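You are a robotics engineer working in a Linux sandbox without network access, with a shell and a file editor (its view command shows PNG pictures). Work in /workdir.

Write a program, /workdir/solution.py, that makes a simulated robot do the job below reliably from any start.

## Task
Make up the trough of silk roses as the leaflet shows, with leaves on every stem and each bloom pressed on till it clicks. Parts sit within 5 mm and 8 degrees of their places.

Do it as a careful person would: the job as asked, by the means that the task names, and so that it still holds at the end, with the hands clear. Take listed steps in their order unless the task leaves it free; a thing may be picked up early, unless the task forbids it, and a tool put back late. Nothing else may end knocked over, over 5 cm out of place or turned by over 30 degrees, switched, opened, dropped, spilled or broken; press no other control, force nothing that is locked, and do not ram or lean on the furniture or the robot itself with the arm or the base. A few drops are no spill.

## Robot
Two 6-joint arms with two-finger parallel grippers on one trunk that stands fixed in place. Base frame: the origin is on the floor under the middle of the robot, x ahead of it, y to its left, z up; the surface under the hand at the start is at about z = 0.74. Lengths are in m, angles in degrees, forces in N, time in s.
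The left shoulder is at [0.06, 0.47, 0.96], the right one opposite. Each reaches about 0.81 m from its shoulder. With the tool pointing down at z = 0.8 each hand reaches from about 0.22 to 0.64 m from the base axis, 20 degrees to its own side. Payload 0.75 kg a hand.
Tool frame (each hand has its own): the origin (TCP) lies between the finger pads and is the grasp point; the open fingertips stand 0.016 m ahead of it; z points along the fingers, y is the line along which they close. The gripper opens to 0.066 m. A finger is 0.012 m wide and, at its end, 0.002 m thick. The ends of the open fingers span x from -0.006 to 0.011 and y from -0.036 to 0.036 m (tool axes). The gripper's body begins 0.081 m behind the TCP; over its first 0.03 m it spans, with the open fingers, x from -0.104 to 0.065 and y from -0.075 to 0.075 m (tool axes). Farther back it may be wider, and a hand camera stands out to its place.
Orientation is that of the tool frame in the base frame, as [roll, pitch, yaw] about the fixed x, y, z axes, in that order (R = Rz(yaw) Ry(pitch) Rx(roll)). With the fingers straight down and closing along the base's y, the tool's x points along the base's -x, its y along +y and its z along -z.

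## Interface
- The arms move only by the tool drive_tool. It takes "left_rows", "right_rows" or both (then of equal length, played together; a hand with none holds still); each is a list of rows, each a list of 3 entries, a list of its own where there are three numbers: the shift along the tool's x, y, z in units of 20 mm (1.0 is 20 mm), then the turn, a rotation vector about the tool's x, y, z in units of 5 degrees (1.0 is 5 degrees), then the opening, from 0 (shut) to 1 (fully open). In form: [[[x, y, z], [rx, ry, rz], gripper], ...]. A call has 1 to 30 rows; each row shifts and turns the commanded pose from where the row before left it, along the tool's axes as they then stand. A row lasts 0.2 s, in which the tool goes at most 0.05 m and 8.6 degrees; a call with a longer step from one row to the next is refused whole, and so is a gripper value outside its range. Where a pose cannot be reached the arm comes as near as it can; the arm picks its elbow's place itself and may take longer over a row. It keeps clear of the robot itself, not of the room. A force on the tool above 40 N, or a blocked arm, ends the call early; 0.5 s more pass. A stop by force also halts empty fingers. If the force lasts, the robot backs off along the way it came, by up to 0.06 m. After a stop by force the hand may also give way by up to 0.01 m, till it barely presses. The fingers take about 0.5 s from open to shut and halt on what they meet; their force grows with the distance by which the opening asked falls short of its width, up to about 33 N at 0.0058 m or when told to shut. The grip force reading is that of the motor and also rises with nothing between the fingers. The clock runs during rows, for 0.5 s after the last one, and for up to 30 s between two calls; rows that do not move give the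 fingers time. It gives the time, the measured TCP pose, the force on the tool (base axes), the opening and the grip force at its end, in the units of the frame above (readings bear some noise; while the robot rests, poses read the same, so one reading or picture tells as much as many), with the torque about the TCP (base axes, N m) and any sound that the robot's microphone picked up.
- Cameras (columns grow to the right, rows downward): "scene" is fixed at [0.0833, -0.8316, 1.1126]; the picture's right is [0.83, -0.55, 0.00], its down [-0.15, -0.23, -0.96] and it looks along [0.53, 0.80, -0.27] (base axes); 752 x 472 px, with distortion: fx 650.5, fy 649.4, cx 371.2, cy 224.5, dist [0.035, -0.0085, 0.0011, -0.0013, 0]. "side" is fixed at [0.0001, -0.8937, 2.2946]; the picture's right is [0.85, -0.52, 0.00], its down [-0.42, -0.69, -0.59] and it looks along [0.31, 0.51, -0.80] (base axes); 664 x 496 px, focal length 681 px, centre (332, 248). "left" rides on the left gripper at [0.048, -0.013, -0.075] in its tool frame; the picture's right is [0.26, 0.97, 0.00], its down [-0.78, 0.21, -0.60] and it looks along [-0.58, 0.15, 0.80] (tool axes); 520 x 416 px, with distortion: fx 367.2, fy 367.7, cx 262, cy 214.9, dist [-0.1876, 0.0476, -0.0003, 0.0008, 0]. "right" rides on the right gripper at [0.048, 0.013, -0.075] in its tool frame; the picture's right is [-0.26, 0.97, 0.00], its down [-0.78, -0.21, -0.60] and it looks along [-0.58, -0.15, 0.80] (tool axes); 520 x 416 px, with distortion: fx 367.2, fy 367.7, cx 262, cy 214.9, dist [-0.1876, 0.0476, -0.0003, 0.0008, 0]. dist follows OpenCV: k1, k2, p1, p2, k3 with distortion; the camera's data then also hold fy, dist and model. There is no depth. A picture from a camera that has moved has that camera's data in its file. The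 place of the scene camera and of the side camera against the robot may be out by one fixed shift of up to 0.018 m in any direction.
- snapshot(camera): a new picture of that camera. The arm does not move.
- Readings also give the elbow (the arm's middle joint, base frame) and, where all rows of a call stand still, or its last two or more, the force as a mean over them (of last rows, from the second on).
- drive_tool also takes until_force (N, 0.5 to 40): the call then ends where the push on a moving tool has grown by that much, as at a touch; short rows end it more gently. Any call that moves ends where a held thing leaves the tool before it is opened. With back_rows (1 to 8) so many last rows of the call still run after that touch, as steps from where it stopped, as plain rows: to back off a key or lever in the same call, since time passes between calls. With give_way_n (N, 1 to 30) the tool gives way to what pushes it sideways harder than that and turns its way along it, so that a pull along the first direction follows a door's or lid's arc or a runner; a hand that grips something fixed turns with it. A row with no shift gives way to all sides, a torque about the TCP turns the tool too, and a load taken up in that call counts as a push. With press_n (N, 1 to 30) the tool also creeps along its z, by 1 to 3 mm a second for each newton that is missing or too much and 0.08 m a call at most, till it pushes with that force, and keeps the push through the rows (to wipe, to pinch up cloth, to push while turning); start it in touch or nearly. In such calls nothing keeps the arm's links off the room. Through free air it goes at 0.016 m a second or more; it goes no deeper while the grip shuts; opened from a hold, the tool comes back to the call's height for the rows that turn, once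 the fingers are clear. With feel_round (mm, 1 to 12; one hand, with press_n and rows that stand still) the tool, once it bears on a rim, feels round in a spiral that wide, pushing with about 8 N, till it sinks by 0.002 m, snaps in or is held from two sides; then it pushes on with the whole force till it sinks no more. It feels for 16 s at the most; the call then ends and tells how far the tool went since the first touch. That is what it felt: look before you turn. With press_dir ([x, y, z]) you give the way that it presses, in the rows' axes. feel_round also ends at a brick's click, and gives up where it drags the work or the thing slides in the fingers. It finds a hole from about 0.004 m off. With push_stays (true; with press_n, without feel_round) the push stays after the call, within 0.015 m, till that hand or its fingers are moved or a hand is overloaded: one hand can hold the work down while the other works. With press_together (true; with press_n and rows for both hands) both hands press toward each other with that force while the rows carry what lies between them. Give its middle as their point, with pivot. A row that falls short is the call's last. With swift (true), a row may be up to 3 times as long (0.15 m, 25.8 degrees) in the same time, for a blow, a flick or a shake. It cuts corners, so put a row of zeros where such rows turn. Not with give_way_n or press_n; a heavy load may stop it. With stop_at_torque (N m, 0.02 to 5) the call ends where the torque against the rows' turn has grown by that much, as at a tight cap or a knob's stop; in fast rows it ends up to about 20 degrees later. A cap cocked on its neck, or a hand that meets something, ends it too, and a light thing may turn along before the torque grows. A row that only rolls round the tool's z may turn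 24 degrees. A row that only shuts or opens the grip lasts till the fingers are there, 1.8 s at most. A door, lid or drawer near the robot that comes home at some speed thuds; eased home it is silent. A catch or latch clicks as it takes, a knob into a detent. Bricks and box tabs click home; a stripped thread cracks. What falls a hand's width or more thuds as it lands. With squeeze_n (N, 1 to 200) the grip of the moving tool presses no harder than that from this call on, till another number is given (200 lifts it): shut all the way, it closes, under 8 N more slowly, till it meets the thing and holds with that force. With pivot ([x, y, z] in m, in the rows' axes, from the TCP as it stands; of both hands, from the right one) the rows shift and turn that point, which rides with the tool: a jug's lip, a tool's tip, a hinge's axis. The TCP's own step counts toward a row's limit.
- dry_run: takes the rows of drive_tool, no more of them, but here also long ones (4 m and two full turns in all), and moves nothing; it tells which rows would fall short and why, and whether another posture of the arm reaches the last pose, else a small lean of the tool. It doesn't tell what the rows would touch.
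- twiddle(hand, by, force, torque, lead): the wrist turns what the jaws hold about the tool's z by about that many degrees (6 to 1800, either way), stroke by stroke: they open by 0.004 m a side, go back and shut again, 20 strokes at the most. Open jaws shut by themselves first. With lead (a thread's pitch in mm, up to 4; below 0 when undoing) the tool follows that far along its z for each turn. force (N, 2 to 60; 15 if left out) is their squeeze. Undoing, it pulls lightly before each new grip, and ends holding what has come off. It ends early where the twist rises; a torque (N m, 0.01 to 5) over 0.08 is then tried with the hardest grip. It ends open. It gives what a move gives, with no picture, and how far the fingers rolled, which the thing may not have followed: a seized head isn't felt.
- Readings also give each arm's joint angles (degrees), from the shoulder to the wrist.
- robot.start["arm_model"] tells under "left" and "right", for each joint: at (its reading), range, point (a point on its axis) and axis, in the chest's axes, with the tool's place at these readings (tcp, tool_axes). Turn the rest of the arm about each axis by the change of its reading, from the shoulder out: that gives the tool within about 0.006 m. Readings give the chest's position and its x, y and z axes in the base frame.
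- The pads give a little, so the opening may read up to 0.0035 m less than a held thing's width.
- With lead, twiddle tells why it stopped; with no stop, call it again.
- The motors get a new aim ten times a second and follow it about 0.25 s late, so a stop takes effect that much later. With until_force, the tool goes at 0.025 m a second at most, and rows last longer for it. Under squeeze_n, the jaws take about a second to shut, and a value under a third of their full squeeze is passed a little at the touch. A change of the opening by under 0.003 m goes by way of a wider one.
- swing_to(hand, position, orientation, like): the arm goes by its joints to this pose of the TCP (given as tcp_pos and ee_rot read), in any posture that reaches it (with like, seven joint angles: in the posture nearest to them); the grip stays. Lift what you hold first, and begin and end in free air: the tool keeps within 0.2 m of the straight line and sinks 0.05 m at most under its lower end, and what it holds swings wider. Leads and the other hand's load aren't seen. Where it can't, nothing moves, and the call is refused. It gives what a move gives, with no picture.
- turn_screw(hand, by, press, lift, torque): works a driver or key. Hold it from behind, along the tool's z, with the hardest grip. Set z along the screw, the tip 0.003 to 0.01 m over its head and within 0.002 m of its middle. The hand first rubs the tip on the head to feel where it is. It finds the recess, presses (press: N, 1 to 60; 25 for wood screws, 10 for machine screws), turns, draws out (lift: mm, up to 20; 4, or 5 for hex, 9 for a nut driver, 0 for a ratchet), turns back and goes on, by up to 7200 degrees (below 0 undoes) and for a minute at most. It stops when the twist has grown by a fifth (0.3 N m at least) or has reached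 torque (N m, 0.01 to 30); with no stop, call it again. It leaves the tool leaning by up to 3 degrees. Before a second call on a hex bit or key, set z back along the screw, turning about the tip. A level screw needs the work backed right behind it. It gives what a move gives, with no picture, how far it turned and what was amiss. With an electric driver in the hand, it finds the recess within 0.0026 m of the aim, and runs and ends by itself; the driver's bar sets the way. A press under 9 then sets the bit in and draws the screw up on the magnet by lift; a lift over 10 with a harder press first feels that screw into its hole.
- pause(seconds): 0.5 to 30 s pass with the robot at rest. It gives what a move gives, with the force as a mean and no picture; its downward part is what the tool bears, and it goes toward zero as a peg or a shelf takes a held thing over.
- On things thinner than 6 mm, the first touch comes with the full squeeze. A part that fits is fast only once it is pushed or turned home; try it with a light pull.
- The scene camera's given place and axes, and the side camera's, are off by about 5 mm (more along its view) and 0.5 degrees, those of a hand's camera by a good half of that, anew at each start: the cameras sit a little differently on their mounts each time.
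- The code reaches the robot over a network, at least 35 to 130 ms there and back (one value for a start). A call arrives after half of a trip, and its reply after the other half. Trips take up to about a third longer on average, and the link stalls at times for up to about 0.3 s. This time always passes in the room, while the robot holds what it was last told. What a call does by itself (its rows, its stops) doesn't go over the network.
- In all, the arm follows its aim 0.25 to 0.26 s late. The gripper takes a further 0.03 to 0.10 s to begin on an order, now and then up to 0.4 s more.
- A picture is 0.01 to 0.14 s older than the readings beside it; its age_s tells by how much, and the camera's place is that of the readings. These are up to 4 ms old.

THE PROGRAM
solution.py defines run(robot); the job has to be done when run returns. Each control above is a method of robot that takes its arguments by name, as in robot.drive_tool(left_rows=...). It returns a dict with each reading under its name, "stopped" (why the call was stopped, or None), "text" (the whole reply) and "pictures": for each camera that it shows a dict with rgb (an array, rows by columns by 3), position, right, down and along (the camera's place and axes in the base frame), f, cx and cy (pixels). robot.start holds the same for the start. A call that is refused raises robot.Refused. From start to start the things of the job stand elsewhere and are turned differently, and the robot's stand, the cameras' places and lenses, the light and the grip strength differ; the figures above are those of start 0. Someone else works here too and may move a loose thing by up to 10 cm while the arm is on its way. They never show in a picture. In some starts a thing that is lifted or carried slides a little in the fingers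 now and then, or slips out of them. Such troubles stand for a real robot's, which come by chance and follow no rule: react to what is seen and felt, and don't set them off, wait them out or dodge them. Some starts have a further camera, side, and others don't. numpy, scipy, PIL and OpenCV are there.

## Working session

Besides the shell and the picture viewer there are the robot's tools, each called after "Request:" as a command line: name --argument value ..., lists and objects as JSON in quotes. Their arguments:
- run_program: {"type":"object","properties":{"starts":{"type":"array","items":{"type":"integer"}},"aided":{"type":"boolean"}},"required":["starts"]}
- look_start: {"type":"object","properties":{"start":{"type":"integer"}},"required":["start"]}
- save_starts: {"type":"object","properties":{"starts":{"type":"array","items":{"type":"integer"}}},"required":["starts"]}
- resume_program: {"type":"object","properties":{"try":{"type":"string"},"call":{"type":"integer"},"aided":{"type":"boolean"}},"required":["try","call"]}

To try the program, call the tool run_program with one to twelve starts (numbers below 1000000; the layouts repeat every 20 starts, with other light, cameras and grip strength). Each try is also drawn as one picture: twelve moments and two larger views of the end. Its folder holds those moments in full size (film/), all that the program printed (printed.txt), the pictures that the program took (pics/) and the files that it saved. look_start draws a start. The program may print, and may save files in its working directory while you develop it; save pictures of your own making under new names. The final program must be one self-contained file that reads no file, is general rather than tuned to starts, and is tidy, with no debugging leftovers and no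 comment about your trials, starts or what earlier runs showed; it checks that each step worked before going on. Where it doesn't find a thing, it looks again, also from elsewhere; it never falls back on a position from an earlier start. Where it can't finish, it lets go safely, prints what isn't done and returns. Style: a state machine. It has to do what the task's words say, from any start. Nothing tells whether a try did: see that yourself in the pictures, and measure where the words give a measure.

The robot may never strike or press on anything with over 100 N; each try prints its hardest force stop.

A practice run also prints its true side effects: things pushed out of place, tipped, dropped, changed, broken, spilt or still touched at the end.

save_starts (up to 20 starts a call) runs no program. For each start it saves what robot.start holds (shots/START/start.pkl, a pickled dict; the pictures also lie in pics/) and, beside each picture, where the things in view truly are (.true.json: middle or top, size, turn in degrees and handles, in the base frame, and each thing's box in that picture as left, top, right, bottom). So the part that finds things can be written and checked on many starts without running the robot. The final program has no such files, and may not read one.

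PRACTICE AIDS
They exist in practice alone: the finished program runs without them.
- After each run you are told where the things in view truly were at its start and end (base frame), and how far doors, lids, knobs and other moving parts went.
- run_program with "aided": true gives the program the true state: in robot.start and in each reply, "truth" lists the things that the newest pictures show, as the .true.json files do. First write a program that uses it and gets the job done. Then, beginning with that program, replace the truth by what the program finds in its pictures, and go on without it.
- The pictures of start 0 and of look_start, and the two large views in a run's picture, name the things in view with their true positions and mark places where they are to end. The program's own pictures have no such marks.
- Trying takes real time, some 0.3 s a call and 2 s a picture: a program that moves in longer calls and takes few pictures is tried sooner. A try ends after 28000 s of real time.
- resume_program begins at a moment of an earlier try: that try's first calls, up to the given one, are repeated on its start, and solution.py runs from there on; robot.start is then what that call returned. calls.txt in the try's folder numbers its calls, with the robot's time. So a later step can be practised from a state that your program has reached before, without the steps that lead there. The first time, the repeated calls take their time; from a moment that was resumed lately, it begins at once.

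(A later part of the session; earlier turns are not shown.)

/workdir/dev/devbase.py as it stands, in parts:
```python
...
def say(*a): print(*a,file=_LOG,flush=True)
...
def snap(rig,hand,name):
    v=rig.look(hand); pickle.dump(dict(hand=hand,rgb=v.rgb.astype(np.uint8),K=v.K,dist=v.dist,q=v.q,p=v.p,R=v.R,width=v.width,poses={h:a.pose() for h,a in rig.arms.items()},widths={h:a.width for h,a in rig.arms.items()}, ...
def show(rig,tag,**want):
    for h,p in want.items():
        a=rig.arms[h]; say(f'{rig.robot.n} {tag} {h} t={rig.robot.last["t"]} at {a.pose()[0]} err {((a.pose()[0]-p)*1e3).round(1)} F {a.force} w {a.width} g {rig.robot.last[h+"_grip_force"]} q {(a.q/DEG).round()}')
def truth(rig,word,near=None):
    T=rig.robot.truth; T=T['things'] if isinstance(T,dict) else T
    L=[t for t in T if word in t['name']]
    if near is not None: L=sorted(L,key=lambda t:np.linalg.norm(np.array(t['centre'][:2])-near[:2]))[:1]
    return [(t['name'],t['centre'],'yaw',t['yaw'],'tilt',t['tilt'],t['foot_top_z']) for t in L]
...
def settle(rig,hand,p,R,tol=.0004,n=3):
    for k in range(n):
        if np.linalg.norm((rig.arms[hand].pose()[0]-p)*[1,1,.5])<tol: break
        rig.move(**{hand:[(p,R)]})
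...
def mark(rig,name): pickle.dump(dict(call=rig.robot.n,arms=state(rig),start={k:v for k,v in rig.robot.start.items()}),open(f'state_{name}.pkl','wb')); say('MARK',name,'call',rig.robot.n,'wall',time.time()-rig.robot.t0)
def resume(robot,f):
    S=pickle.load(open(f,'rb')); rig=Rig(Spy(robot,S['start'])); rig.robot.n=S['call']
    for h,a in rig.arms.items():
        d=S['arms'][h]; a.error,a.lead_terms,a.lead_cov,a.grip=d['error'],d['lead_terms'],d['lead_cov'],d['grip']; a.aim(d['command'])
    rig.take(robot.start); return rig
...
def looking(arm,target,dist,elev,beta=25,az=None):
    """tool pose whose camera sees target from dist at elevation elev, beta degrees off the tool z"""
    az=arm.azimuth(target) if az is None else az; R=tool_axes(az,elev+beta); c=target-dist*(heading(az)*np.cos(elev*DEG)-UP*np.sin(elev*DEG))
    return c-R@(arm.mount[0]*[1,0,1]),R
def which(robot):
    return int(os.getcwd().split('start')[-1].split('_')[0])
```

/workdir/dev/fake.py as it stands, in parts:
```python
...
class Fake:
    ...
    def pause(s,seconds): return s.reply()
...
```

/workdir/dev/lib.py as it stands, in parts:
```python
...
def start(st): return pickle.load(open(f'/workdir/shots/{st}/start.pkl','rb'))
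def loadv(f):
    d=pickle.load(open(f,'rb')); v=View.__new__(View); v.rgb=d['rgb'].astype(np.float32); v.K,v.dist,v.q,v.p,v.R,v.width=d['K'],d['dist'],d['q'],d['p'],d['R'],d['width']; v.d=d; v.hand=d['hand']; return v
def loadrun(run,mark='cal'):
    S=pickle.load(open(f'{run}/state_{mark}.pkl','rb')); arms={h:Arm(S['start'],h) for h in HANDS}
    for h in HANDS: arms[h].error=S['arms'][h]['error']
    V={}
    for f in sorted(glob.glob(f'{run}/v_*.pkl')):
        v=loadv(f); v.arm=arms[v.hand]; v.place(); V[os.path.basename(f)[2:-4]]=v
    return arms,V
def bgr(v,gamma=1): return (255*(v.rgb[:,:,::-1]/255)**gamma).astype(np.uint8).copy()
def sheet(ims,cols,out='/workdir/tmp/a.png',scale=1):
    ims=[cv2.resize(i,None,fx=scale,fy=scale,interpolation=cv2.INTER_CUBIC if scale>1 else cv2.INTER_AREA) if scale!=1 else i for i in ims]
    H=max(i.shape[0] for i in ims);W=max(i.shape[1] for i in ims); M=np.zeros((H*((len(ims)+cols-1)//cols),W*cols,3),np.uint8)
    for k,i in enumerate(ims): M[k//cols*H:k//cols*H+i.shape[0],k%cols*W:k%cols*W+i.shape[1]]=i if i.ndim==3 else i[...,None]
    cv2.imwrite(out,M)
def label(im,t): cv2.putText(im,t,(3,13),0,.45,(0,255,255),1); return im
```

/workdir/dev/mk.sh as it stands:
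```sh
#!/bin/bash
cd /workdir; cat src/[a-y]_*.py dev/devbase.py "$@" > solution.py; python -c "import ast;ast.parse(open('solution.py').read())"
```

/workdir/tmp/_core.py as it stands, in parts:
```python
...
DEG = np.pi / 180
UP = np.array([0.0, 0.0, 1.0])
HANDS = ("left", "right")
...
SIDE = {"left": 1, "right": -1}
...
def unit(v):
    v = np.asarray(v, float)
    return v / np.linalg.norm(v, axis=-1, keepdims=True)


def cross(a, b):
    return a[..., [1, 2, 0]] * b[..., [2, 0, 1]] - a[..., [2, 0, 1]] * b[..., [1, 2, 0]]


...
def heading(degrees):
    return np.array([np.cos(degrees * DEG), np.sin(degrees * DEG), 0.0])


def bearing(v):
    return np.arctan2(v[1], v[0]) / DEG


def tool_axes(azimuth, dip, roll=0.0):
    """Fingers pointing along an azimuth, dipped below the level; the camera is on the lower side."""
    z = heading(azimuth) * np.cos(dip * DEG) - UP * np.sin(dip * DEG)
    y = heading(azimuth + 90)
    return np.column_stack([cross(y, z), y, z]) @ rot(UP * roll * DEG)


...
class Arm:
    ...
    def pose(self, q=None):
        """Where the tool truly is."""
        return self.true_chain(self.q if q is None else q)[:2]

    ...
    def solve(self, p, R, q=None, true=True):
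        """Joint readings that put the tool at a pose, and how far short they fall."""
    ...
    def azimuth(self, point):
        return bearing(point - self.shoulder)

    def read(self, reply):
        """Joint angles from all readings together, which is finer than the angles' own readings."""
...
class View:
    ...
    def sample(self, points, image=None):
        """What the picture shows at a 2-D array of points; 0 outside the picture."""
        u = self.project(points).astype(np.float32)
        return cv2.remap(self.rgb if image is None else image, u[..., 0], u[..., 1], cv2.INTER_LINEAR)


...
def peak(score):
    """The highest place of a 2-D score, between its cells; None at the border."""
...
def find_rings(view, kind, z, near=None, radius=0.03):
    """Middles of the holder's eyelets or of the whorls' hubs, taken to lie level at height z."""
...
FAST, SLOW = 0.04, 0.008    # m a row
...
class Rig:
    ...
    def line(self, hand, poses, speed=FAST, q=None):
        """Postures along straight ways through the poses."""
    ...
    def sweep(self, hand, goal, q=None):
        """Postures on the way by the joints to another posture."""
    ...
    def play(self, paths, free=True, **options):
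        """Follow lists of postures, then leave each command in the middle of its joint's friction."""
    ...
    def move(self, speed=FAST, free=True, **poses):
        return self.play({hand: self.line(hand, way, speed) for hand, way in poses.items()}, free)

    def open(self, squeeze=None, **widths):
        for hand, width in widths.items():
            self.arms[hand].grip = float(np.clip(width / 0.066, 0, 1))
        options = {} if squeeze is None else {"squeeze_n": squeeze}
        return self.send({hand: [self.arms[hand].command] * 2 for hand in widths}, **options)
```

View /workdir/start0/pics/000_scene.png

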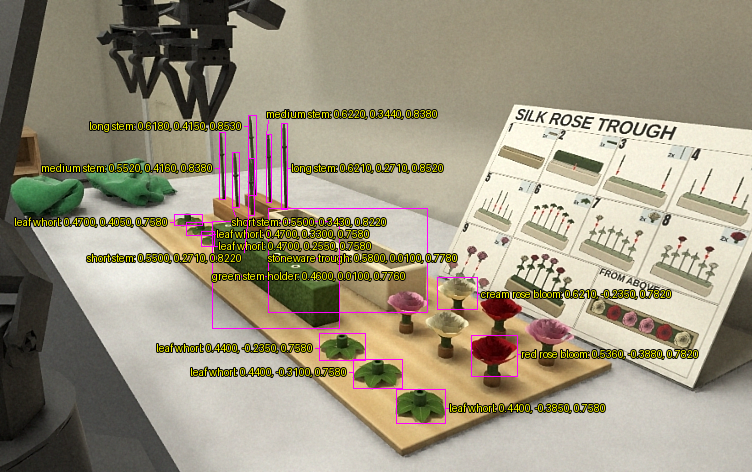

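View /workdir/start0/pics/000_side.png

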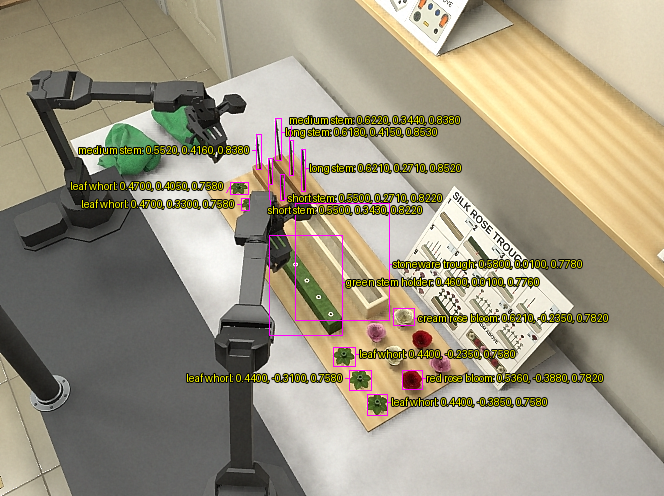

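```bash
cd /workdir && ls runs/008_start0 runs/009_start0 && cat runs/009_start0/log.txt | head -30 && python -c "
from dev.lib import *
s=start(0); m=s['arm_model']['left']
for k in m: print(k,np.array(m[k]).round(3).tolist())
"
```

```text
runs/008_start0:
calls.txt
film
film.png
log.txt
pics
printed.txt
solution.py
state_cal.pkl
state_holder.pkl
state_hover.pkl
v_h0_left.pkl
v_h0_right.pkl
v_h1_left.pkl
v_h1_right.pkl
v_h2_left.pkl
v_h2_right.pkl
v_h3_left.pkl
v_h3_right.pkl
v_h4_left.pkl
v_h4_right.pkl
v_h5_left.pkl
v_h5_right.pkl
v_h6_left.pkl
v_h7_left.pkl
v_h7_right.pkl
v_s00_left.pkl
v_s00_right.pkl
v_s01_left.pkl
v_s01_right.pkl
v_s02_left.pkl
v_s02_right.pkl
v_s03_left.pkl
v_s03_right.pkl
v_s04_left.pkl
v_s04_right.pkl
v_s05_left.pkl
v_s05_right.pkl
v_s06_left.pkl
v_s06_right.pkl
v_s07_left.pkl
v_s07_right.pkl
v_s08_left.pkl
v_s08_right.pkl
v_s09_left.pkl
v_s09_right.pkl
v_s10_left.pkl
v_s10_right.pkl
v_s11_left.pkl
v_s11_right.pkl

runs/009_start0:
calls.txt
film
film.png
log.txt
printed.txt
solution.py
Traceback (most recent call last):
  File "solution.py", line 624, in run
    try: main(robot)
         ~~~~^^^^^^^
  File "solution.py", line 637, in main
    rig.move(left=[(np.array([.33,.2,1.0]),tool_axes(-60,50)),(P,tool_axes(-58,5))],right=[(np.array([.3,-.25,1.1]),eye[1])]); rig.move(right=[eye])
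    ~~~~~~~~^^^^^^^^^^^^^^^^^^^^^^^^^^^^^^^^^^^^^^^^^^^^^^^^^^^^^^^^^^^^^^^^^^^^^^^^^^^^^^^^^^^^^^^^^^^^^^^^^^^^^^^^^^^^^^^^^
  File "solution.py", line 561, in move
    return self.play({hand: self.line(hand, way, speed) for hand, way in poses.items()}, free)
                            ~~~~~~~~~^^^^^^^^^^^^^^^^^^
  File "solution.py", line 512, in line
    raise Trouble(f"the {hand} arm can't reach {np.round(p, 3)}")
<run_path>.Trouble: the left arm can't reach [0.33 0.03 0.9 ]

at [23.72, -1.16, 0.0, 98.38, -0.09, 83.4, 23.59]
range [[-175.0, 175.0], [-104.0, 70.0], [0.0, 0.0], [2.0, 178.0], [-175.0, 175.0], [-105.0, 126.0], [-175.0, 175.0]]
point [[0.06, 0.47, -0.048], [0.06, 0.47, 0.0], [0.06, 0.47, 0.0], [0.109, 0.448, 0.301], [0.291, 0.369, 0.276], [0.381, 0.329, 0.263], [0.38, 0.329, 0.159]]
axis [[0.0, 0.0, -1.0], [0.402, 0.916, 0.0], [0.0, 0.0, 0.0], [0.402, 0.916, 0.0], [-0.908, 0.399, 0.126], [0.402, 0.915, 0.002], [0.009, -0.006, 1.0]]Traceback (most recent call last):
  File "<string>", line 4, in <module>
    for k in m: print(k,np.array(m[k]).round(3).tolist())
                        ~~~~~~~~~~~~~~~~~~~~^^^
numpy._core._exceptions._UFuncOutputCastingError: Cannot cast ufunc 'multiply' output from dtype('float64') to dtype('bool') with casting rule 'same_kind'
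```

```bash
cd /workdir && python - <<'E'
s=open('dev/devbase.py').read()
s=s.replace("T=T['things'] if isinstance(T,dict) else T","T=T.get('things',[]) if isinstance(T,dict) else T")
s+='''
def posture(arm,p,R,up=1):
    best=[]
    for q3 in(0,70,-70):
        q,e=arm.solve(p,R,np.array([-SIDE[arm.hand]*arm.azimuth(p),10,80,q3,50*up,-q3])*DEG)
        best.append((e>5e-4 or q[4]*up<0,abs(q[3])+abs(q[5]),q))
    b=min(best,key=lambda b:b[:2]); assert not b[0],('no posture',p); return b[2]
def swing(rig,up=1,**poses): rig.play({h:rig.sweep(h,posture(rig.arms[h],*pr,up)) for h,pr in poses.items()})
'''
open('dev/devbase.py','w').write(s)
E
cat > dev/e7.py <<'E'
def main(robot):
    st=which(robot); rig=resume(robot,f'/workdir/runs/008_start{st}/state_holder.pkl'); A=rig.arms; L,Rt=A['left'],A['right']
    up={h:(A[h].pose()[0]*[0,1,0]+[.45,0,1.0],A[h].pose()[1]) for h in HANDS}; rig.move(**{h:[up[h]] for h in HANDS}); rig.open(left=.066,right=.066)
    P=np.array([.46,.17,1.0]); eye=looking(Rt,P+[-.02,.02,.07],.29,8,36)
    if st==0:
      rig.move(left=[(P,tool_axes(-37,70))],right=[eye])
      for w,rolls in((.066,(-120,-80,-40,0,45,90,135)),(.006,(135,90,45,0,-45))):
        rig.open(left=w)
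        for r in rolls:
            rig.move(left=[(P,tool_axes(-37,70,r))]); snap(rig,'right',f'g{int(w*1000):02d}r{r+180:03d}')
    hole=np.array([.5795,.16,.8243]); ob=looking(Rt,hole+[0,0,.02],.25,22)
    rig.move(right=[(np.array([.44,-.06,1.0]),ob[1])]); rig.open(left=.03)
    S=np.array([.55,.271,.828]); dip=55 if st==0 else 18; az=0 if st==0 else L.azimuth(S); R=tool_axes(az,dip)
    swing(rig,1 if st==0 else -1,left=(np.array([.47,.29,.98]),R))
    rig.move(left=[(S-heading(az)*.07+[0,0,.04],R)]); snap(rig,'left','a0'); rig.open(left=.066); snap(rig,'left','a1'); rig.open(left=.03)
    rig.move(left=[(S-heading(az)*.03,R)]); rig.move(SLOW,left=[(S,R)]); settle(rig,'left',S,R); show(rig,'at',left=S); snap(rig,'left','a2')
    rig.open(squeeze=200,left=0); show(rig,'shut',left=S); snap(rig,'left','a3'); say(truth(rig,'stem',S)); foot=L.pose()[1].T@(np.array([.55,.271,.753])-L.pose()[0])
    rig.move(.01,False,left=[(S+[0,0,.045],R)]); show(rig,'lift',left=S+[0,0,.045]); snap(rig,'left','a4'); say(truth(rig,'stem',S))
    R2=tool_axes(-15 if st==0 else L.azimuth(hole),dip); H=hole-R2@foot
    rig.move(left=[(S+[0,0,.1],R),(H+[0,0,.03],R2)],right=[ob]); snap(rig,'right','b0'); snap(rig,'left','b0'); say(truth(rig,'stem',hole)); mark(rig,'stem')
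    fw,sd=heading(L.azimuth(hole)),heading(L.azimuth(hole)+90)
    for k,(a,b) in enumerate([(0,0),(1.5,0),(-1.5,0),(0,1.5),(0,-1.5),(2.5,0),(-2.5,0),(0,2.5),(0,-2.5),(3.5,0),(0,3.5),(0,0)]):
        T=H+(fw*a+sd*b)*.001; rig.move(SLOW,left=[(T+[0,0,.004],R2)]); settle(rig,'left',T+[0,0,.004],R2); p,Rn=L.pose(); d0=p+Rn@foot-hole; snap(rig,'right',f'c{k:02d}')
        rig.move(.003,False,left=[(T-[0,0,.010],R2)]); p,Rn=L.pose(); d=p+Rn@foot-hole; snap(rig,'right',f'd{k:02d}')
        say(rig.robot.n,(a,b),'before',(np.array([d0@fw,d0@sd,d0[2]])*1e3).round(1),'after',(np.array([d@fw,d@sd,d[2]])*1e3).round(1),L.force,truth(rig,'stem',hole)[0:1])
        if k<11: rig.move(SLOW,False,left=[(p*[1,1,0]+[0,0,H[2]+.012],R2)])
    for dz in(.02,.028,.036,.044):
        rig.move(.004,False,left=[(H-[0,0,dz],R2)]); show(rig,'deep',left=H-[0,0,dz]); snap(rig,'right',f'e{int(dz*1000)}'); say(truth(rig,'stem',hole))
        if L.pose()[0][2]-(H[2]-dz)>.006: break
    rig.move(.004,False,left=[L.pose()])
    rig.open(left=.025); rig.move(.015,left=[(L.pose()[0]-heading(bearing(R2[:,2]))*.05+[0,0,.02],R2)]); snap(rig,'right','f'); snap(rig,'left','f'); say(truth(rig,'stem',hole),truth(rig,'holder'),truth(rig,'trough')); rig.robot.pause(seconds=.5); mark(rig,'stem1')
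E
dev/mk.sh dev/e7.py; cd dev; for s in 0 1; do python fake.py $s /workdir/runs/008_start$s/state_holder.pkl; grep -E "^[0-9]+ (at|lift|deep)" ../tmp/fake_start$s/log.txt | cut -c1-160; done
```

```text
t 173.20000000000005 min wrist {'left': 22, 'right': 30} min elbow {'left': 48, 'right': 48}
109 at left t=60.2 at [0.5499 0.2709 0.8282] err [-0.1 -0.1  0.2] F [0 0 0] w 0.03 g 0 q [ 26.  29. 102. -40.  23.  60.]
113 lift left t=63.8 at [0.5501 0.2709 0.8716] err [ 0.1 -0.1 -1.4] F [0 0 0] w 0.0 g 0 q [ 26.  24. 101. -31.  28.  50.]
191 deep left t=162.4 at [0.5793 0.1599 0.8798] err [-0.1 -0.   0.3] F [0 0 0] w 0.0 g 0 q [ 33.  35.  80. -16.  34.  28.]
193 deep left t=164.4 at [0.5793 0.1599 0.8718] err [-0.1 -0.   0.4] F [0 0 0] w 0.0 g 0 q [ 33.  36.  80. -17.  33.  28.]
195 deep left t=166.4 at [0.5793 0.1599 0.8638] err [-0.1 -0.   0.4] F [0 0 0] w 0.0 g 0 q [ 33.  37.  80. -17.  32.  29.]
197 deep left t=168.4 at [0.5793 0.1599 0.8558] err [-0.1 -0.   0.4] F [0 0 0] w 0.0 g 0 q [ 33.  37.  81. -18.  31.  30.]
t 114.19999999999995 min wrist {'left': -56, 'right': 28} min elbow {'left': 51, 'right': 51}
83 at left t=22.6 at [0.55   0.2709 0.8287] err [ 0.  -0.1  0.7] F [0 0 0] w 0.03 g 0 q [ 21.  36. 122.   3. -51.   1.]
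87 lift left t=26.2 at [0.5497 0.2709 0.8717] err [-0.3 -0.1 -1.3] F [0 0 0] w 0.0 g 0 q [ 21.  28. 124.   3. -44.   1.]
151 deep left t=104.0 at [0.5795 0.1598 0.88  ] err [-0.1 -0.1 -0.1] F [0 0 0] w 0.0 g 0 q [ 30.  35. 105.   4. -33.   1.]
153 deep left t=105.8 at [0.5795 0.1598 0.872 ] err [-0.1 -0.  -0. ] F [0 0 0] w 0.0 g 0 q [ 30.  36. 105.   4. -34.   1.]
155 deep left t=107.6 at [0.5795 0.1599 0.864 ] err [-0.1 -0.  -0. ] F [0 0 0] w 0.0 g 0 q [ 30.  37. 105.   4. -35.   1.]
157 deep left t=109.4 at [0.5796 0.1599 0.856 ] err [-0.1 -0.  -0. ] F [0 0 0] w 0.0 g 0 q [ 30.  38. 105.   4. -36.   1.]
```

Request:
resume_program --try "008_start0" --call 69 --aided true

```text
start 0: the program ran to its end; ended at 303 s after 143 calls; force stops 0; side effects: none; picture: runs/010_start0/film.png
truly, at the start (base frame, m): stoneware trough middle [0.58, 0.01, 0.778], turned -90.0 degrees; green stem holder middle [0.46, 0.01, 0.776], turned -90.0 degrees; short stem middle [0.55, 0.343, 0.822], turned -90.0 degrees; leaf whorl middle [0.47, 0.405, 0.758], turned -90.0 degrees; medium stem middle [0.552, 0.416, 0.838], turned -90.0 degrees; leaf whorl middle [0.47, 0.33, 0.758], turned -73.0 degrees; long stem middle [0.618, 0.415, 0.853], turned -90.0 degrees; leaf whorl middle [0.47, 0.255, 0.758], turned -56.0 degrees; long stem middle [0.621, 0.271, 0.852], turned -90.0 degrees; leaf whorl middle [0.44, -0.235, 0.758], turned -39.0 degrees; medium stem middle [0.622, 0.344, 0.838], turned -90.0 degrees; leaf whorl middle [0.44, -0.31, 0.758], turned -22.0 degrees; short stem middle [0.55, 0.271, 0.822], turned -90.0 degrees; leaf whorl middle [0.44, -0.385, 0.758], turned -5.0 degrees; cream rose bloom middle [0.621, -0.235, 0.782], turned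 -90.0 degrees; red rose bloom middle [0.536, -0.388, 0.782], turned -40.0 degrees
truly, at the end (base frame, m): stoneware trough middle [0.58, 0.01, 0.778], turned -90.0 degrees; green stem holder middle [0.581, 0.011, 0.796], turned -90.0 degrees; short stem middle [0.55, 0.343, 0.822], turned -90.0 degrees; leaf whorl middle [0.47, 0.405, 0.758], turned -90.0 degrees; medium stem middle [0.552, 0.416, 0.838], turned -90.0 degrees; leaf whorl middle [0.47, 0.33, 0.758], turned -73.0 degrees; long stem middle [0.618, 0.415, 0.853], turned -90.0 degrees; leaf whorl middle [0.47, 0.255, 0.758], turned -56.0 degrees; long stem middle [0.62, 0.271, 0.852], turned -90.0 degrees; leaf whorl middle [0.44, -0.235, 0.758], turned -39.0 degrees; medium stem middle [0.622, 0.344, 0.838], turned -90.0 degrees; leaf whorl middle [0.44, -0.31, 0.758], turned -22.0 degrees; short stem middle [0.391, 0.042, 0.752], turned 65.0 degrees; leaf whorl middle [0.44, -0.385, 0.758], turned -5.0 degrees; cream rose bloom middle [0.621, -0.235, 0.782], turned -90.0 degrees; red rose bloom middle [0.536, -0.388, 0.782], turned -40.0 degrees
```

Request:
resume_program --try "008_start1" --call 69 --aided true

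```text
start 1: the program ran to its end; ended at 249 s after 119 calls; force stops 0; side effects: none; picture: runs/011_start1/film.png
truly, at the start (base frame, m): stoneware trough middle [0.58, 0.01, 0.778], turned -90.0 degrees; green stem holder middle [0.46, 0.01, 0.776], turned -90.0 degrees; short stem middle [0.55, 0.343, 0.822], turned -90.0 degrees; leaf whorl middle [0.47, 0.405, 0.758], turned -90.0 degrees; medium stem middle [0.552, 0.416, 0.838], turned -90.0 degrees; leaf whorl middle [0.47, 0.33, 0.758], turned -73.0 degrees; long stem middle [0.618, 0.415, 0.853], turned -90.0 degrees; leaf whorl middle [0.47, 0.255, 0.758], turned -56.0 degrees; long stem middle [0.621, 0.271, 0.852], turned -90.0 degrees; leaf whorl middle [0.44, -0.235, 0.758], turned -39.0 degrees; medium stem middle [0.622, 0.344, 0.838], turned -90.0 degrees; leaf whorl middle [0.44, -0.31, 0.758], turned -22.0 degrees; short stem middle [0.55, 0.271, 0.822], turned -90.0 degrees; leaf whorl middle [0.44, -0.385, 0.758], turned -5.0 degrees; cream rose bloom middle [0.621, -0.235, 0.782], turned -90.0 degrees; red rose bloom middle [0.536, -0.388, 0.782], turned -40.0 degrees
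truly, at the end (base frame, m): stoneware trough middle [0.58, 0.01, 0.778], turned -90.0 degrees; green stem holder middle [0.579, 0.009, 0.796], turned -90.0 degrees; short stem middle [0.55, 0.343, 0.822], turned -90.0 degrees; leaf whorl middle [0.47, 0.405, 0.758], turned -90.0 degrees; medium stem middle [0.552, 0.416, 0.838], turned -90.0 degrees; leaf whorl middle [0.47, 0.33, 0.758], turned -73.0 degrees; long stem middle [0.618, 0.415, 0.853], turned -90.0 degrees; leaf whorl middle [0.47, 0.255, 0.758], turned -56.0 degrees; long stem middle [0.62, 0.271, 0.852], turned -90.0 degrees; leaf whorl middle [0.44, -0.235, 0.758], turned -39.0 degrees; medium stem middle [0.622, 0.344, 0.838], turned -90.0 degrees; leaf whorl middle [0.44, -0.31, 0.758], turned -22.0 degrees; short stem middle [0.579, 0.159, 0.853], turned -99.0 degrees; leaf whorl middle [0.44, -0.385, 0.758], turned -5.0 degrees; cream rose bloom middle [0.621, -0.235, 0.782], turned -90.0 degrees; red rose bloom middle [0.536, -0.388, 0.782], turned -40.0 degrees
```

```bash
cd /workdir && cut -c1-260 runs/010_start0/log.txt; echo; cut -c1-260 runs/011_start1/log.txt
```

```text
109 at left t=167.8 at [0.5502 0.2708 0.8278] err [ 0.2 -0.2 -0.2] F [-1.5  0.1 -2.1] w 0.0305 g 0.2 q [ 26.  30. 102. -41.  23.  60.]
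111 shut left t=169.2 at [0.5497 0.2704 0.8275] err [-0.3 -0.6 -0.5] F [0.  0.3 0.2] w 0.0045 g 33.3 q [ 26.  30. 102. -40.  23.  59.]
[('short stem', [0.55, 0.271, 0.823], 'yaw', -90.0, 'tilt', 0, [0.753, 0.892])]
113 lift left t=171.9 at [0.5499 0.271  0.8721] err [-0.1 -0.  -0.9] F [ 8.5 -4.2 -0.8] w 0.0045 g 32.1 q [ 26.  24. 101. -31.  28.  50.]
[('short stem', [0.55, 0.271, 0.867], 'yaw', -90.0, 'tilt', 0, [0.798, 0.937])]
[('short stem', [0.579, 0.158, 0.924], 'yaw', -105.0, 'tilt', 0, [0.854, 0.993])]
MARK stem call 117 wall 59.24419569969177
124 (0, 0) before [0.  0.6 4.2] after [-0.6  0.1 -8.7] [ 1.4 -2.5 -0.7] [('short stem', [0.579, 0.16, 0.885], 'yaw', -105.0, 'tilt', 0, [0.816, 0.955])]
129 (1.5, 0) before [1.2 0.1 3.8] after [  0.5   0.9 -10.1] [-2.3  1.6  0.1] [('short stem', [0.58, 0.16, 0.884], 'yaw', -105.0, 'tilt', 0, [0.814, 0.953])]
137 (-1.5, 0) before [-2.8  0.1  4.4] after [-1.6  0.6 -9.8] [-2.3  1.5 -1.2] [('short stem', [0.578, 0.161, 0.884], 'yaw', -105.0, 'tilt', 0, [0.815, 0.954])]
145 (0, 1.5) before [0.3 1.9 4.2] after [ -0.9   1.7 -11.3] [ 0.4  0.4 -2.2] [('short stem', [0.579, 0.161, 0.882], 'yaw', -105.0, 'tilt', 0, [0.813, 0.952])]
152 (0, -1.5) before [-0.1 -1.6  4.4] after [ 4.3 -1.7 -0.3] [ 6.2 -4.3  5.1] [('short stem', [0.58, 0.156, 0.893], 'yaw', -105.0, 'tilt', 1, [0.824, 0.963])]
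160 (2.5, 0) before [ 2.8 -0.8  4.1] after [ 6.7 -0.5 -0.6] [-4.9  2.7  4.4] [('short stem', [0.583, 0.156, 0.893], 'yaw', -105.0, 'tilt', 1, [0.824, 0.963])]
168 (-2.5, 0) before [-2.2  0.   4.3] after [-1.3  0.  -9. ] [-1.6  1.1 -3.4] [('short stem', [0.578, 0.16, 0.885], 'yaw', -105.0, 'tilt', 0, [0.815, 0.954])]
176 (0, 2.5) before [0.1 1.9 2.9] after [ 0.5  3.  -9.7] [ 2.7 -2.6 -0.3] [('short stem', [0.581, 0.161, 0.884], 'yaw', -105.0, 'tilt', 0, [0.815, 0.954])]
183 (0, -2.5) before [ 0. -2.  4.] after [ 4.3 -2.5 -0.4] [ 4.5 -2.3  3.5] [('short stem', [0.58, 0.156, 0.893], 'yaw', -105.0, 'tilt', 1, [0.824, 0.963])]
191 (3.5, 0) before [4.  0.1 3.6] after [ 8.3 -0.2 -0.4] [ 6.9 -6.   6.2] [('short stem', [0.584, 0.155, 0.893], 'yaw', -105.0, 'tilt', 1, [0.824, 0.963])]
197 (0, 3.5) before [0.1 3.9 4.1] after [  0.7   3.2 -10.2] [ 1.  -0.6 -2.3] [('short stem', [0.581, 0.161, 0.884], 'yaw', -105.0, 'tilt', 0, [0.814, 0.953])]
204 (0, 0) before [0.5 0.1 4.2] after [ 4.4 -0.6 -0.3] [-0.1  0.1  2.3] [('short stem', [0.581, 0.157, 0.893], 'yaw', -105.0, 'tilt', 1, [0.824, 0.963])]
205 deep left t=296.2 at [0.5832 0.1562 0.8981] err [ 4.2 -3.6 19.3] F [ 1.8 -1.   9.5] w 0.0045 g 32.5 q [ 33.  34.  79. -16.  33.  27.]
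[('short stem', [0.583, 0.156, 0.893], 'yaw', -105.0, 'tilt', 2, [0.824, 0.963])]
   call 209 drive_tool t 301.9 | None | ['heard: thud']
[('long stem', [0.62, 0.271, 0.852], 'yaw', -90.0, 'tilt', 0, [0.753, 0.952])] [('green stem holder', [0.581, 0.011, 0.796], 'yaw', -90.0, 'tilt', 0, [0.769, 0.824])] [('stoneware trough', [0.58, 0.01, 0.778], 'yaw', -90.0, 'tilt', 0, [0.749, 0.807])]
MARK stem1 call 212 wall 217.40065336227417

82 at left t=118.2 at [0.55   0.2711 0.8273] err [ 0.   0.1 -0.7] F [-2.9  0.2 -2.7] w 0.0299 g 0.0 q [ 21.  36. 122.   3. -51.   1.]
84 shut left t=119.5 at [0.5503 0.271  0.8277] err [ 0.3  0.  -0.3] F [ 0.3 -0.1 -0.3] w 0.0029 g 24.7 q [ 21.  36. 122.   3. -51.   1.]
[('short stem', [0.55, 0.27, 0.823], 'yaw', -90.0, 'tilt', 1, [0.753, 0.892])]
86 lift left t=122.1 at [0.5507 0.27   0.8727] err [ 0.7 -1.  -0.3] F [ 0.2 -1.2 -2.6] w 0.0029 g 25.0 q [ 21.  28. 123.   3. -44.   1.]
[('short stem', [0.55, 0.269, 0.868], 'yaw', -91.0, 'tilt', 0, [0.798, 0.937])]
[('short stem', [0.579, 0.159, 0.925], 'yaw', -99.0, 'tilt', 0, [0.855, 0.994])]
MARK stem call 90 wall 29.75927472114563
97 (0, 0) before [0.7 0.4 4.6] after [  0.2  -0.4 -10.2] [ 2.7 -1.9 -1.9] [('short stem', [0.579, 0.159, 0.884], 'yaw', -99.0, 'tilt', 0, [0.814, 0.954])]
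105 (1.5, 0) before [2.3 1.  4.7] after [ 4.6  0.6 -0.8] [-2.6  2.8  2.2] [('short stem', [0.582, 0.158, 0.893], 'yaw', -99.0, 'tilt', 1, [0.824, 0.963])]
110 (-1.5, 0) before [-1.8  0.   3.4] after [-0.5  0.1 -8.6] [-0.2 -0.8 -2.4] [('short stem', [0.578, 0.159, 0.885], 'yaw', -99.0, 'tilt', 0, [0.816, 0.955])]
118 (0, 1.5) before [0.2 0.8 3.8] after [ 0.2  2.9 -8.8] [ 3.2 -0.7 -0.7] [('short stem', [0.58, 0.161, 0.885], 'yaw', -99.0, 'tilt', 0, [0.816, 0.955])]
123 (0, -1.5) before [-0.1 -1.5  4. ] after [ 3.4 -1.2 -0.8] [-3.8  1.4  1.5] [('short stem', [0.58, 0.157, 0.893], 'yaw', -99.0, 'tilt', 1, [0.824, 0.963])]
131 (2.5, 0) before [ 2.8 -0.1  3.8] after [ 5.6 -0.2 -1. ] [-1.3  0.9  1.6] [('short stem', [0.582, 0.157, 0.893], 'yaw', -99.0, 'tilt', 1, [0.824, 0.963])]
138 (-2.5, 0) before [-3.   0.2  3.6] after [-1.1  0.3 -6.9] [ 3.3 -1.5 -2.3] [('short stem', [0.578, 0.16, 0.887], 'yaw', -99.0, 'tilt', 1, [0.818, 0.957])]
146 (0, 2.5) before [0.3 2.6 4.3] after [ -0.4   2.7 -10.4] [-2.3  1.1 -1.6] [('short stem', [0.58, 0.161, 0.884], 'yaw', -99.0, 'tilt', 0, [0.814, 0.953])]
154 (0, -2.5) before [ 0.2 -2.8  4.3] after [ 2.8 -3.2 -1.1] [-3.6  0.9  3.5] [('short stem', [0.579, 0.156, 0.893], 'yaw', -99.0, 'tilt', 1, [0.824, 0.963])]
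162 (3.5, 0) before [3.6 0.2 3.6] after [ 6.4 -0.  -0.8] [-1.5  1.5  2.4] [('short stem', [0.583, 0.157, 0.893], 'yaw', -99.0, 'tilt', 1, [0.824, 0.963])]
167 (0, 3.5) before [0.3 3.7 4.1] after [ -0.3   3.  -10.3] [-1.8  2.2 -1.7] [('short stem', [0.581, 0.162, 0.884], 'yaw', -99.0, 'tilt', 1, [0.814, 0.954])]
174 (0, 0) before [ 0.2 -0.   4.4] after [  0.2   0.1 -10. ] [-1.7  1.3 -2. ] [('short stem', [0.579, 0.159, 0.884], 'yaw', -99.0, 'tilt', 1, [0.815, 0.954])]
175 deep left t=236.9 at [0.5805 0.1597 0.8798] err [ 0.7 -0.4  0.8] F [ 3.  -1.8 -0.4] w 0.0026 g 25.2 q [ 30.  35. 105.   3. -33.   1.]
[('short stem', [0.579, 0.159, 0.875], 'yaw', -99.0, 'tilt', 1, [0.806, 0.945])]
177 deep left t=238.9 at [0.5797 0.1599 0.871 ] err [-0.2 -0.2  0. ] F [-0.6  0.  -1.3] w 0.0026 g 24.9 q [ 30.  36. 105.   3. -34.   1.]
[('short stem', [0.579, 0.159, 0.866], 'yaw', -99.0, 'tilt', 1, [0.797, 0.936])]
179 deep left t=241.0 at [0.5799 0.1596 0.8637] err [ 0.1 -0.4  0.7] F [ 1.5 -0.3  0. ] w 0.0026 g 25.2 q [ 30.  37. 105.   3. -35.   1.]
[('short stem', [0.579, 0.159, 0.859], 'yaw', -99.0, 'tilt', 1, [0.789, 0.928])]
181 deep left t=243.1 at [0.5809 0.1591 0.8581] err [ 1.  -1.   3.1] F [ 0.2 -1.6 -0.7] w 0.0026 g 24.6 q [ 30.  38. 105.   3. -36.   1.]
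[('short stem', [0.58, 0.158, 0.853], 'yaw', -99.0, 'tilt', 1, [0.784, 0.923])]
[('short stem', [0.579, 0.159, 0.853], 'yaw', -99.0, 'tilt', 0, [0.784, 0.923])] [('green stem holder', [0.579, 0.009, 0.796], 'yaw', -90.0, 'tilt', 0, [0.769, 0.824])] [('stoneware trough', [0.58, 0.01, 0.778], 'yaw', -90.0, 'tilt', 0, [0.749, 0.807])]
MARK stem1 call 188 wall 196.18414878845215
```

```bash
cd /workdir/dev && python - <<'E'
from lib import *
R='/workdir/runs/'
ims=[label(bgr(loadv(R+f+'.pkl')),f) for f in ['010_start0/v_a1_left','010_start0/v_a3_left','010_start0/v_c00_right','011_start1/v_a1_left','011_start1/v_c00_right','011_start1/v_f_right']]
sheet(ims,3)
E
```

```text
(no output)
```

View /workdir/tmp/a.png

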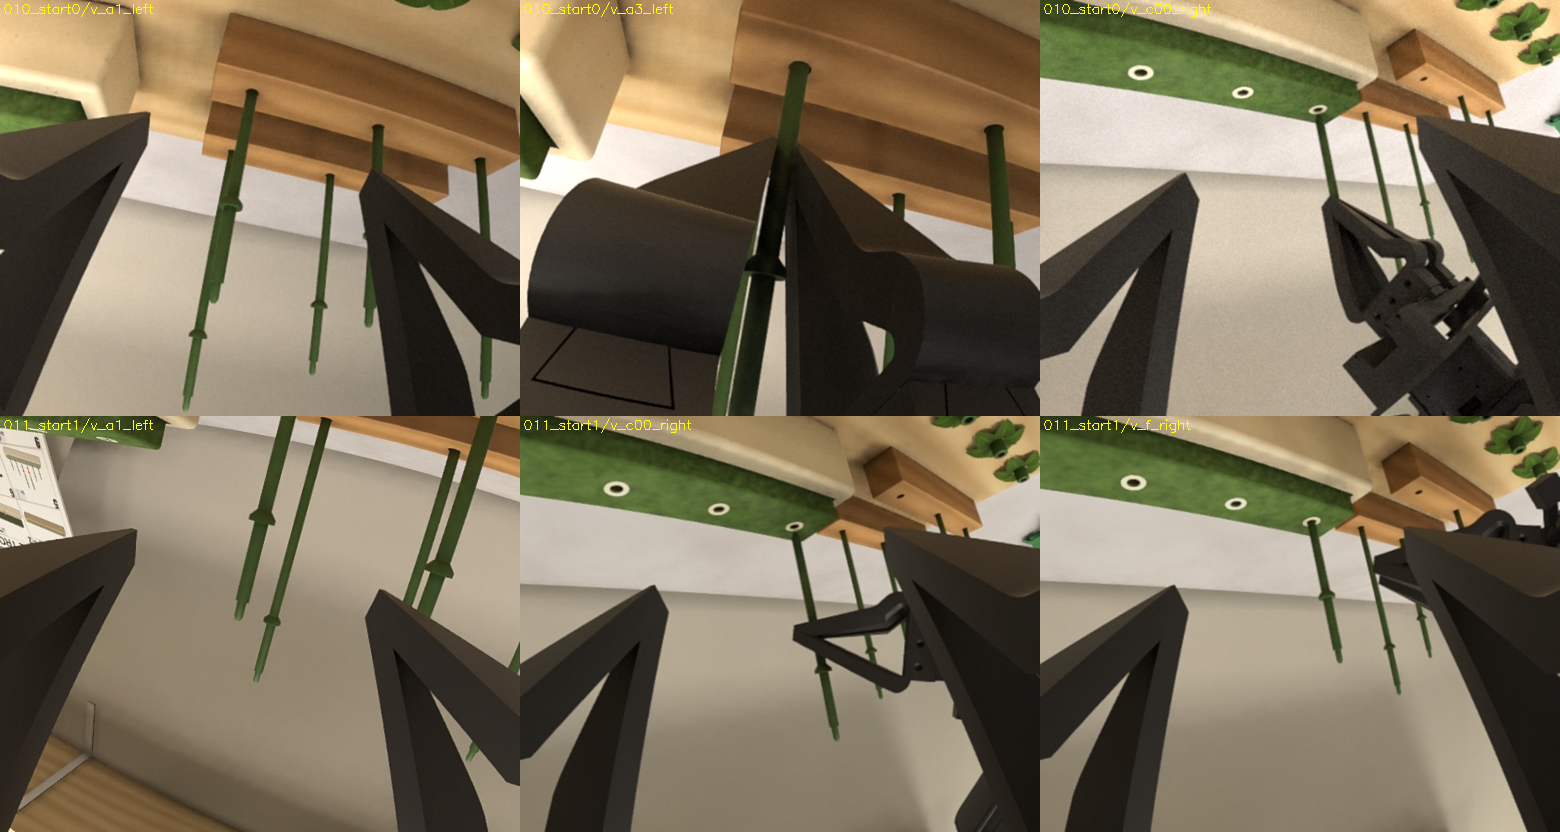

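```bash
cd /workdir/dev && python - <<'E'
from lib import *
R='/workdir/runs/010_start0/'
# rectify on to the tool's own planes
ims=[]
for f in sorted(glob.glob(R+'v_g*')):
    v=loadv(f); p,Rr=v.d['poses']['left']; c=Rr.T@(v.p-p)
    print(os.path.basename(f),c.round(3))
    a=np.arange(-.13,.13,.0008); z=np.arange(.03,-.21,-.0008)[::-1]
    ax=0 if abs(c[1])>abs(c[0]) else 1
    P=p+z[:,None,None]*Rr[:,2]+a[None,:,None]*Rr[:,ax]
    im=(255*(v.sample(P)[:,:,::-1]/255)**.6).astype(np.uint8).copy()
    for g in np.arange(-.12,.13,.04): cv2.line(im,(int((g+.13)/.0008),0),(int((g+.13)/.0008),299),(0,0,255) if abs(g)>1e-6 else (255,0,0),1)
    for g in np.arange(-.2,.01,.04): cv2.line(im,(0,int((g-z[0])/.0008)),(324,int((g-z[0])/.0008)),(0,0,255),1)
    ims.append(label(im,os.path.basename(f)[2:9]+' '+'xy'[ax]))
sheet(ims,4)
E
```

```text
v_g06r135_right.pkl [ 0.179 -0.223 -0.108]
v_g06r180_right.pkl [-0.034 -0.284 -0.107]
v_g06r225_right.pkl [-0.224 -0.178 -0.109]
v_g06r270_right.pkl [-0.284  0.034 -0.109]
v_g06r315_right.pkl [-0.178  0.223 -0.108]
v_g66r060_right.pkl [ 0.262  0.115 -0.106]
v_g66r100_right.pkl [ 0.272 -0.082 -0.109]
v_g66r140_right.pkl [ 0.158 -0.238 -0.106]
v_g66r180_right.pkl [-0.033 -0.283 -0.109]
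v_g66r225_right.pkl [-0.225 -0.177 -0.108]
v_g66r270_right.pkl [-0.283  0.032 -0.108]
v_g66r315_right.pkl [-0.177  0.225 -0.109]
```

View /workdir/tmp/a.png

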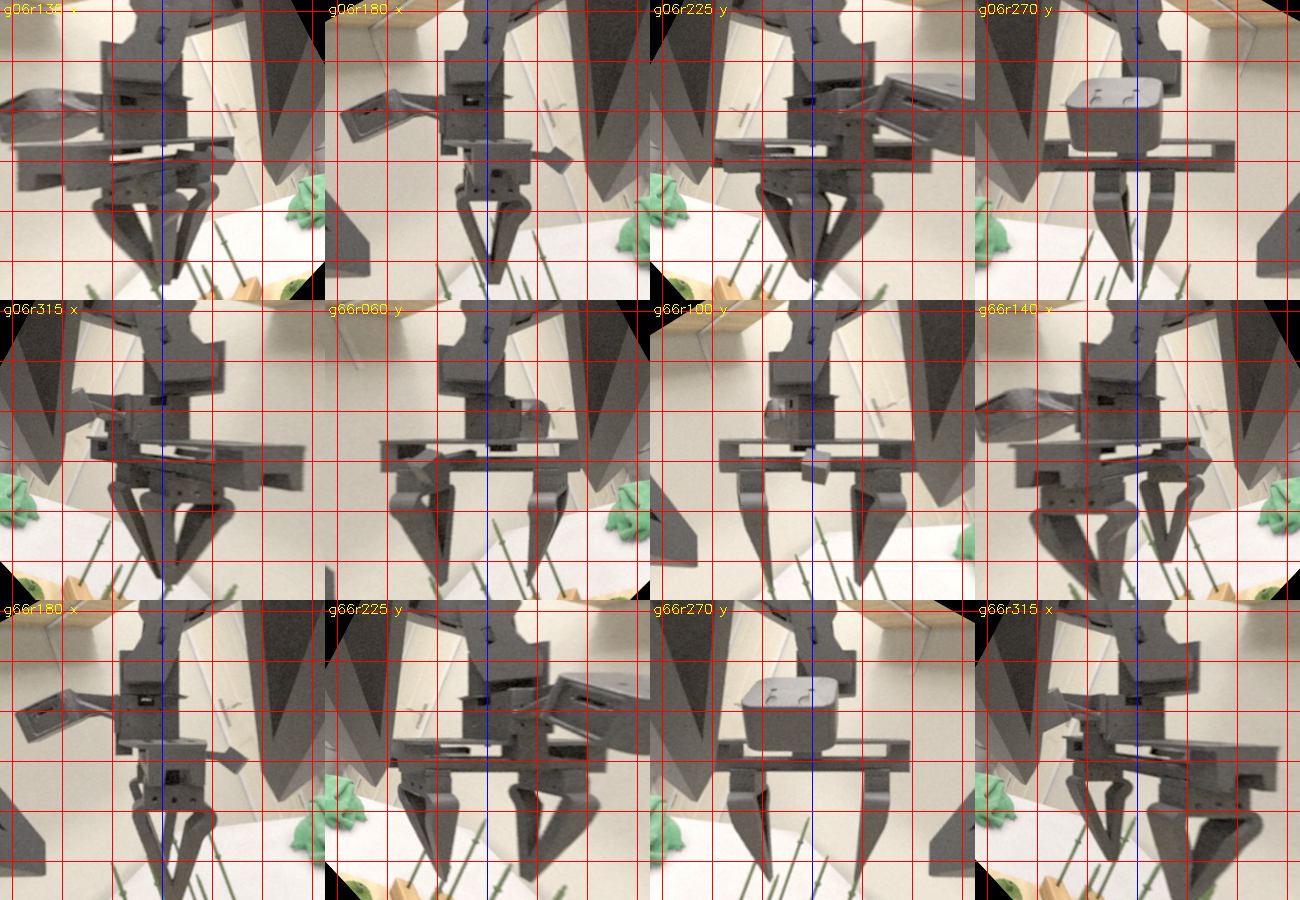

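```bash
cd /workdir && cat > src/e_find.py <<'E'
# ---------------------------------------------------------------- finding the parts

STEP = 0.0004    # m a cell, across a rod


def greenness(rgb):
    """0 for grey, wood, petals and the black hands; 1 for stems and leaves."""
    r, g, b = np.moveaxis(rgb, -1, 0)
    return np.clip(((g - np.maximum(r, b)) / (g + 15) - 0.04) / 0.1, 0, 1)


def strip(view, foot, top, reach):
    """The picture on the plane that holds a line and faces the camera; rows run from foot to top."""
    side = unit(cross(top - foot, view.p - foot))
    line = np.linspace(foot, top, int(np.linalg.norm(top - foot) / 0.001) + 1)
    n = int(reach / STEP)
    return view.sample(line[:, None] + (np.arange(-n, n + 1) * STEP)[:, None] * side), side


def rod_evidence(patch, radius):
    """How much each cell looks like the middle of a green rod: an edge on both sides, green between."""
    patch = cv2.GaussianBlur(patch, (0, 0), 0.8)
    edge = np.abs(np.gradient(np.sqrt(patch + 4), axis=1)).max(-1)
    edge = edge / (edge + 0.25)
    cells, rows = np.arange(patch.shape[1], dtype=np.float32), np.arange(len(patch), dtype=np.float32)
    left, right = (cv2.remap(edge, *np.meshgrid(cells + np.float32(s * radius / STEP), rows), cv2.INTER_LINEAR)
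                   for s in (-1, 1))
    return np.sqrt(left * right) * cv2.blur(greenness(patch), (int(radius / STEP) | 1, 1))


def find_rod(view, foot, top, radius=0.003, reach=0.006, lean=0.05):
    """The line of a rod near a guess as this view sees it: its ends, the way across, and the score."""
    length = np.linalg.norm(top - foot)
    margin = int((radius + lean * length / 2) / STEP) + 3
    patch, side = strip(view, foot, top, reach + margin * STEP)
    evidence = rod_evidence(patch, radius)
    rows, cells = evidence.shape
    n = int(lean * length / 2 / STEP) + 1
    score = np.array([cv2.warpAffine(evidence, np.float32([[1, 2 * k / (rows - 1), -k], [0, 1, 0]]), (cells, rows),
                                     flags=cv2.INTER_LINEAR | cv2.WARP_INVERSE_MAP).mean(0)
                      for k in range(-n, n + 1)])[:, margin:-margin]
    best = peak(score)
    if best is None:
        return foot, top, side, 0.0
    slant, offset = (best - (np.array(score.shape) - 1) / 2) * STEP
    return foot + (offset - slant) * side, top + (offset + slant) * side, side, score.max()


E
cd dev && python - <<'E'
from lib import *
for run in('010_start0','011_start1'):
    R='/workdir/runs/'+run+'/'; arms,V=loadrun(R,'stem')
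    a=V['a3_left']; p,Rt=a.d['poses']['left']; foot=Rt.T@(np.array([.55,.271,.753])-p); ax=Rt.T@UP
    for n in['a1_left','a2_left']:
        v=V[n]; f=np.array([.55,.271,.795]); t=np.array([.55,.271,.88]); F,T,s,sc=find_rod(v,f,t); print(n,s.round(2),round((F-f)@s*1e3,2),round((T-t)@s*1e3,2),round(sc,2))
    for n in['a3_left','a4_left','b0_left','b0_right','c00_right','c01_right','c02_right','c04_right','c11_right']:
        v=V[n]; p,Rt=v.d['poses']['left']; f=p+Rt@foot; t=f+Rt@ax*.125
        t0=time.time(); F,T,s,sc=find_rod(v,f,t); 
        print(n,'side',s.round(2),'foot',round((F-f)@s*1e3,2),'top',round((T-t)@s*1e3,2),round(sc,2),[ (c*1e3).round(1) for c in find_rings(v,'eyelet',.8243,np.array([.58,.16]),.02)] if 'right' in n else '',round(time.time()-t0,3))
E
```

```text
a1_left [ 0.08 -1.    0.  ] 0.52 0.77 0.48
a2_left [ 0.15 -0.99  0.  ] -0.01 -0.06 0.54
a3_left side [ 0.15 -0.99  0.  ] foot -0.3 top 1.02 0.24  0.003
a4_left side [ 0.15 -0.99 -0.  ] foot 0.31 top 0.8 0.4  0.003
b0_left side [-0.11 -0.99 -0.  ] foot 0.67 top 0.96 0.49  0.003
b0_right side [ 0.73 -0.68  0.  ] foot 0.55 top 0.89 0.33 [array([578.4, 159.3, 824.3])] 0.016
c00_right side [ 0.73 -0.68  0.  ] foot 0.41 top 0.46 0.34 [array([578.3, 159.4, 824.3])] 0.005
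c01_right side [ 0.73 -0.68  0.  ] foot 0.64 top 1.06 0.31 [array([578.5, 159.9, 824.3])] 0.004
c02_right side [ 0.74 -0.67 -0.  ] foot 0.59 top 1.12 0.32 [array([579.5, 160.2, 824.3])] 0.004
c04_right side [ 0.73 -0.68  0.  ] foot 0.14 top 0.46 0.31 [array([578.8, 161. , 824.3])] 0.004
c11_right side [ 0.73 -0.68  0.01] foot -0.7 top 1.28 0.32 [array([580.1, 160.9, 824.3])] 0.004
a1_left [-0.31 -0.95  0.  ] -0.76 -0.81 0.71
a2_left [-0.25 -0.97  0.  ] -0.79 -0.8 0.46
a3_left side [-0.25 -0.97 -0.  ] foot 0.18 top 0.51 0.12  0.002
a4_left side [-0.25 -0.97  0.  ] foot -0.05 top 0.82 0.23  0.002
b0_left side [-0.4  -0.92  0.  ] foot -0.28 top -0.01 0.24  0.002
b0_right side [ 0.73 -0.69  0.  ] foot -0.13 top -0.5 0.53 [array([579.9, 160.8, 824.3])] 0.004
c00_right side [ 0.73 -0.69  0.  ] foot -0.26 top -0.55 0.56 [array([579.7, 160.8, 824.3])] 0.005
c01_right side [ 0.72 -0.69  0.  ] foot -0.04 top -0.32 0.53 [array([579.8, 160.1, 824.3])] 0.004
c02_right side [ 0.73 -0.68 -0.  ] foot -0.17 top 0.01 0.57 [array([579.9, 160. , 824.3])] 0.004
c04_right side [ 0.72 -0.69 -0.  ] foot -0.15 top -0.5 0.56 [array([580.5, 162.2, 824.3])] 0.005
c11_right side [ 0.73 -0.69 -0.  ] foot -1.02 top -0.31 0.53 [array([579.4, 162.2, 824.3])] 0.005
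```

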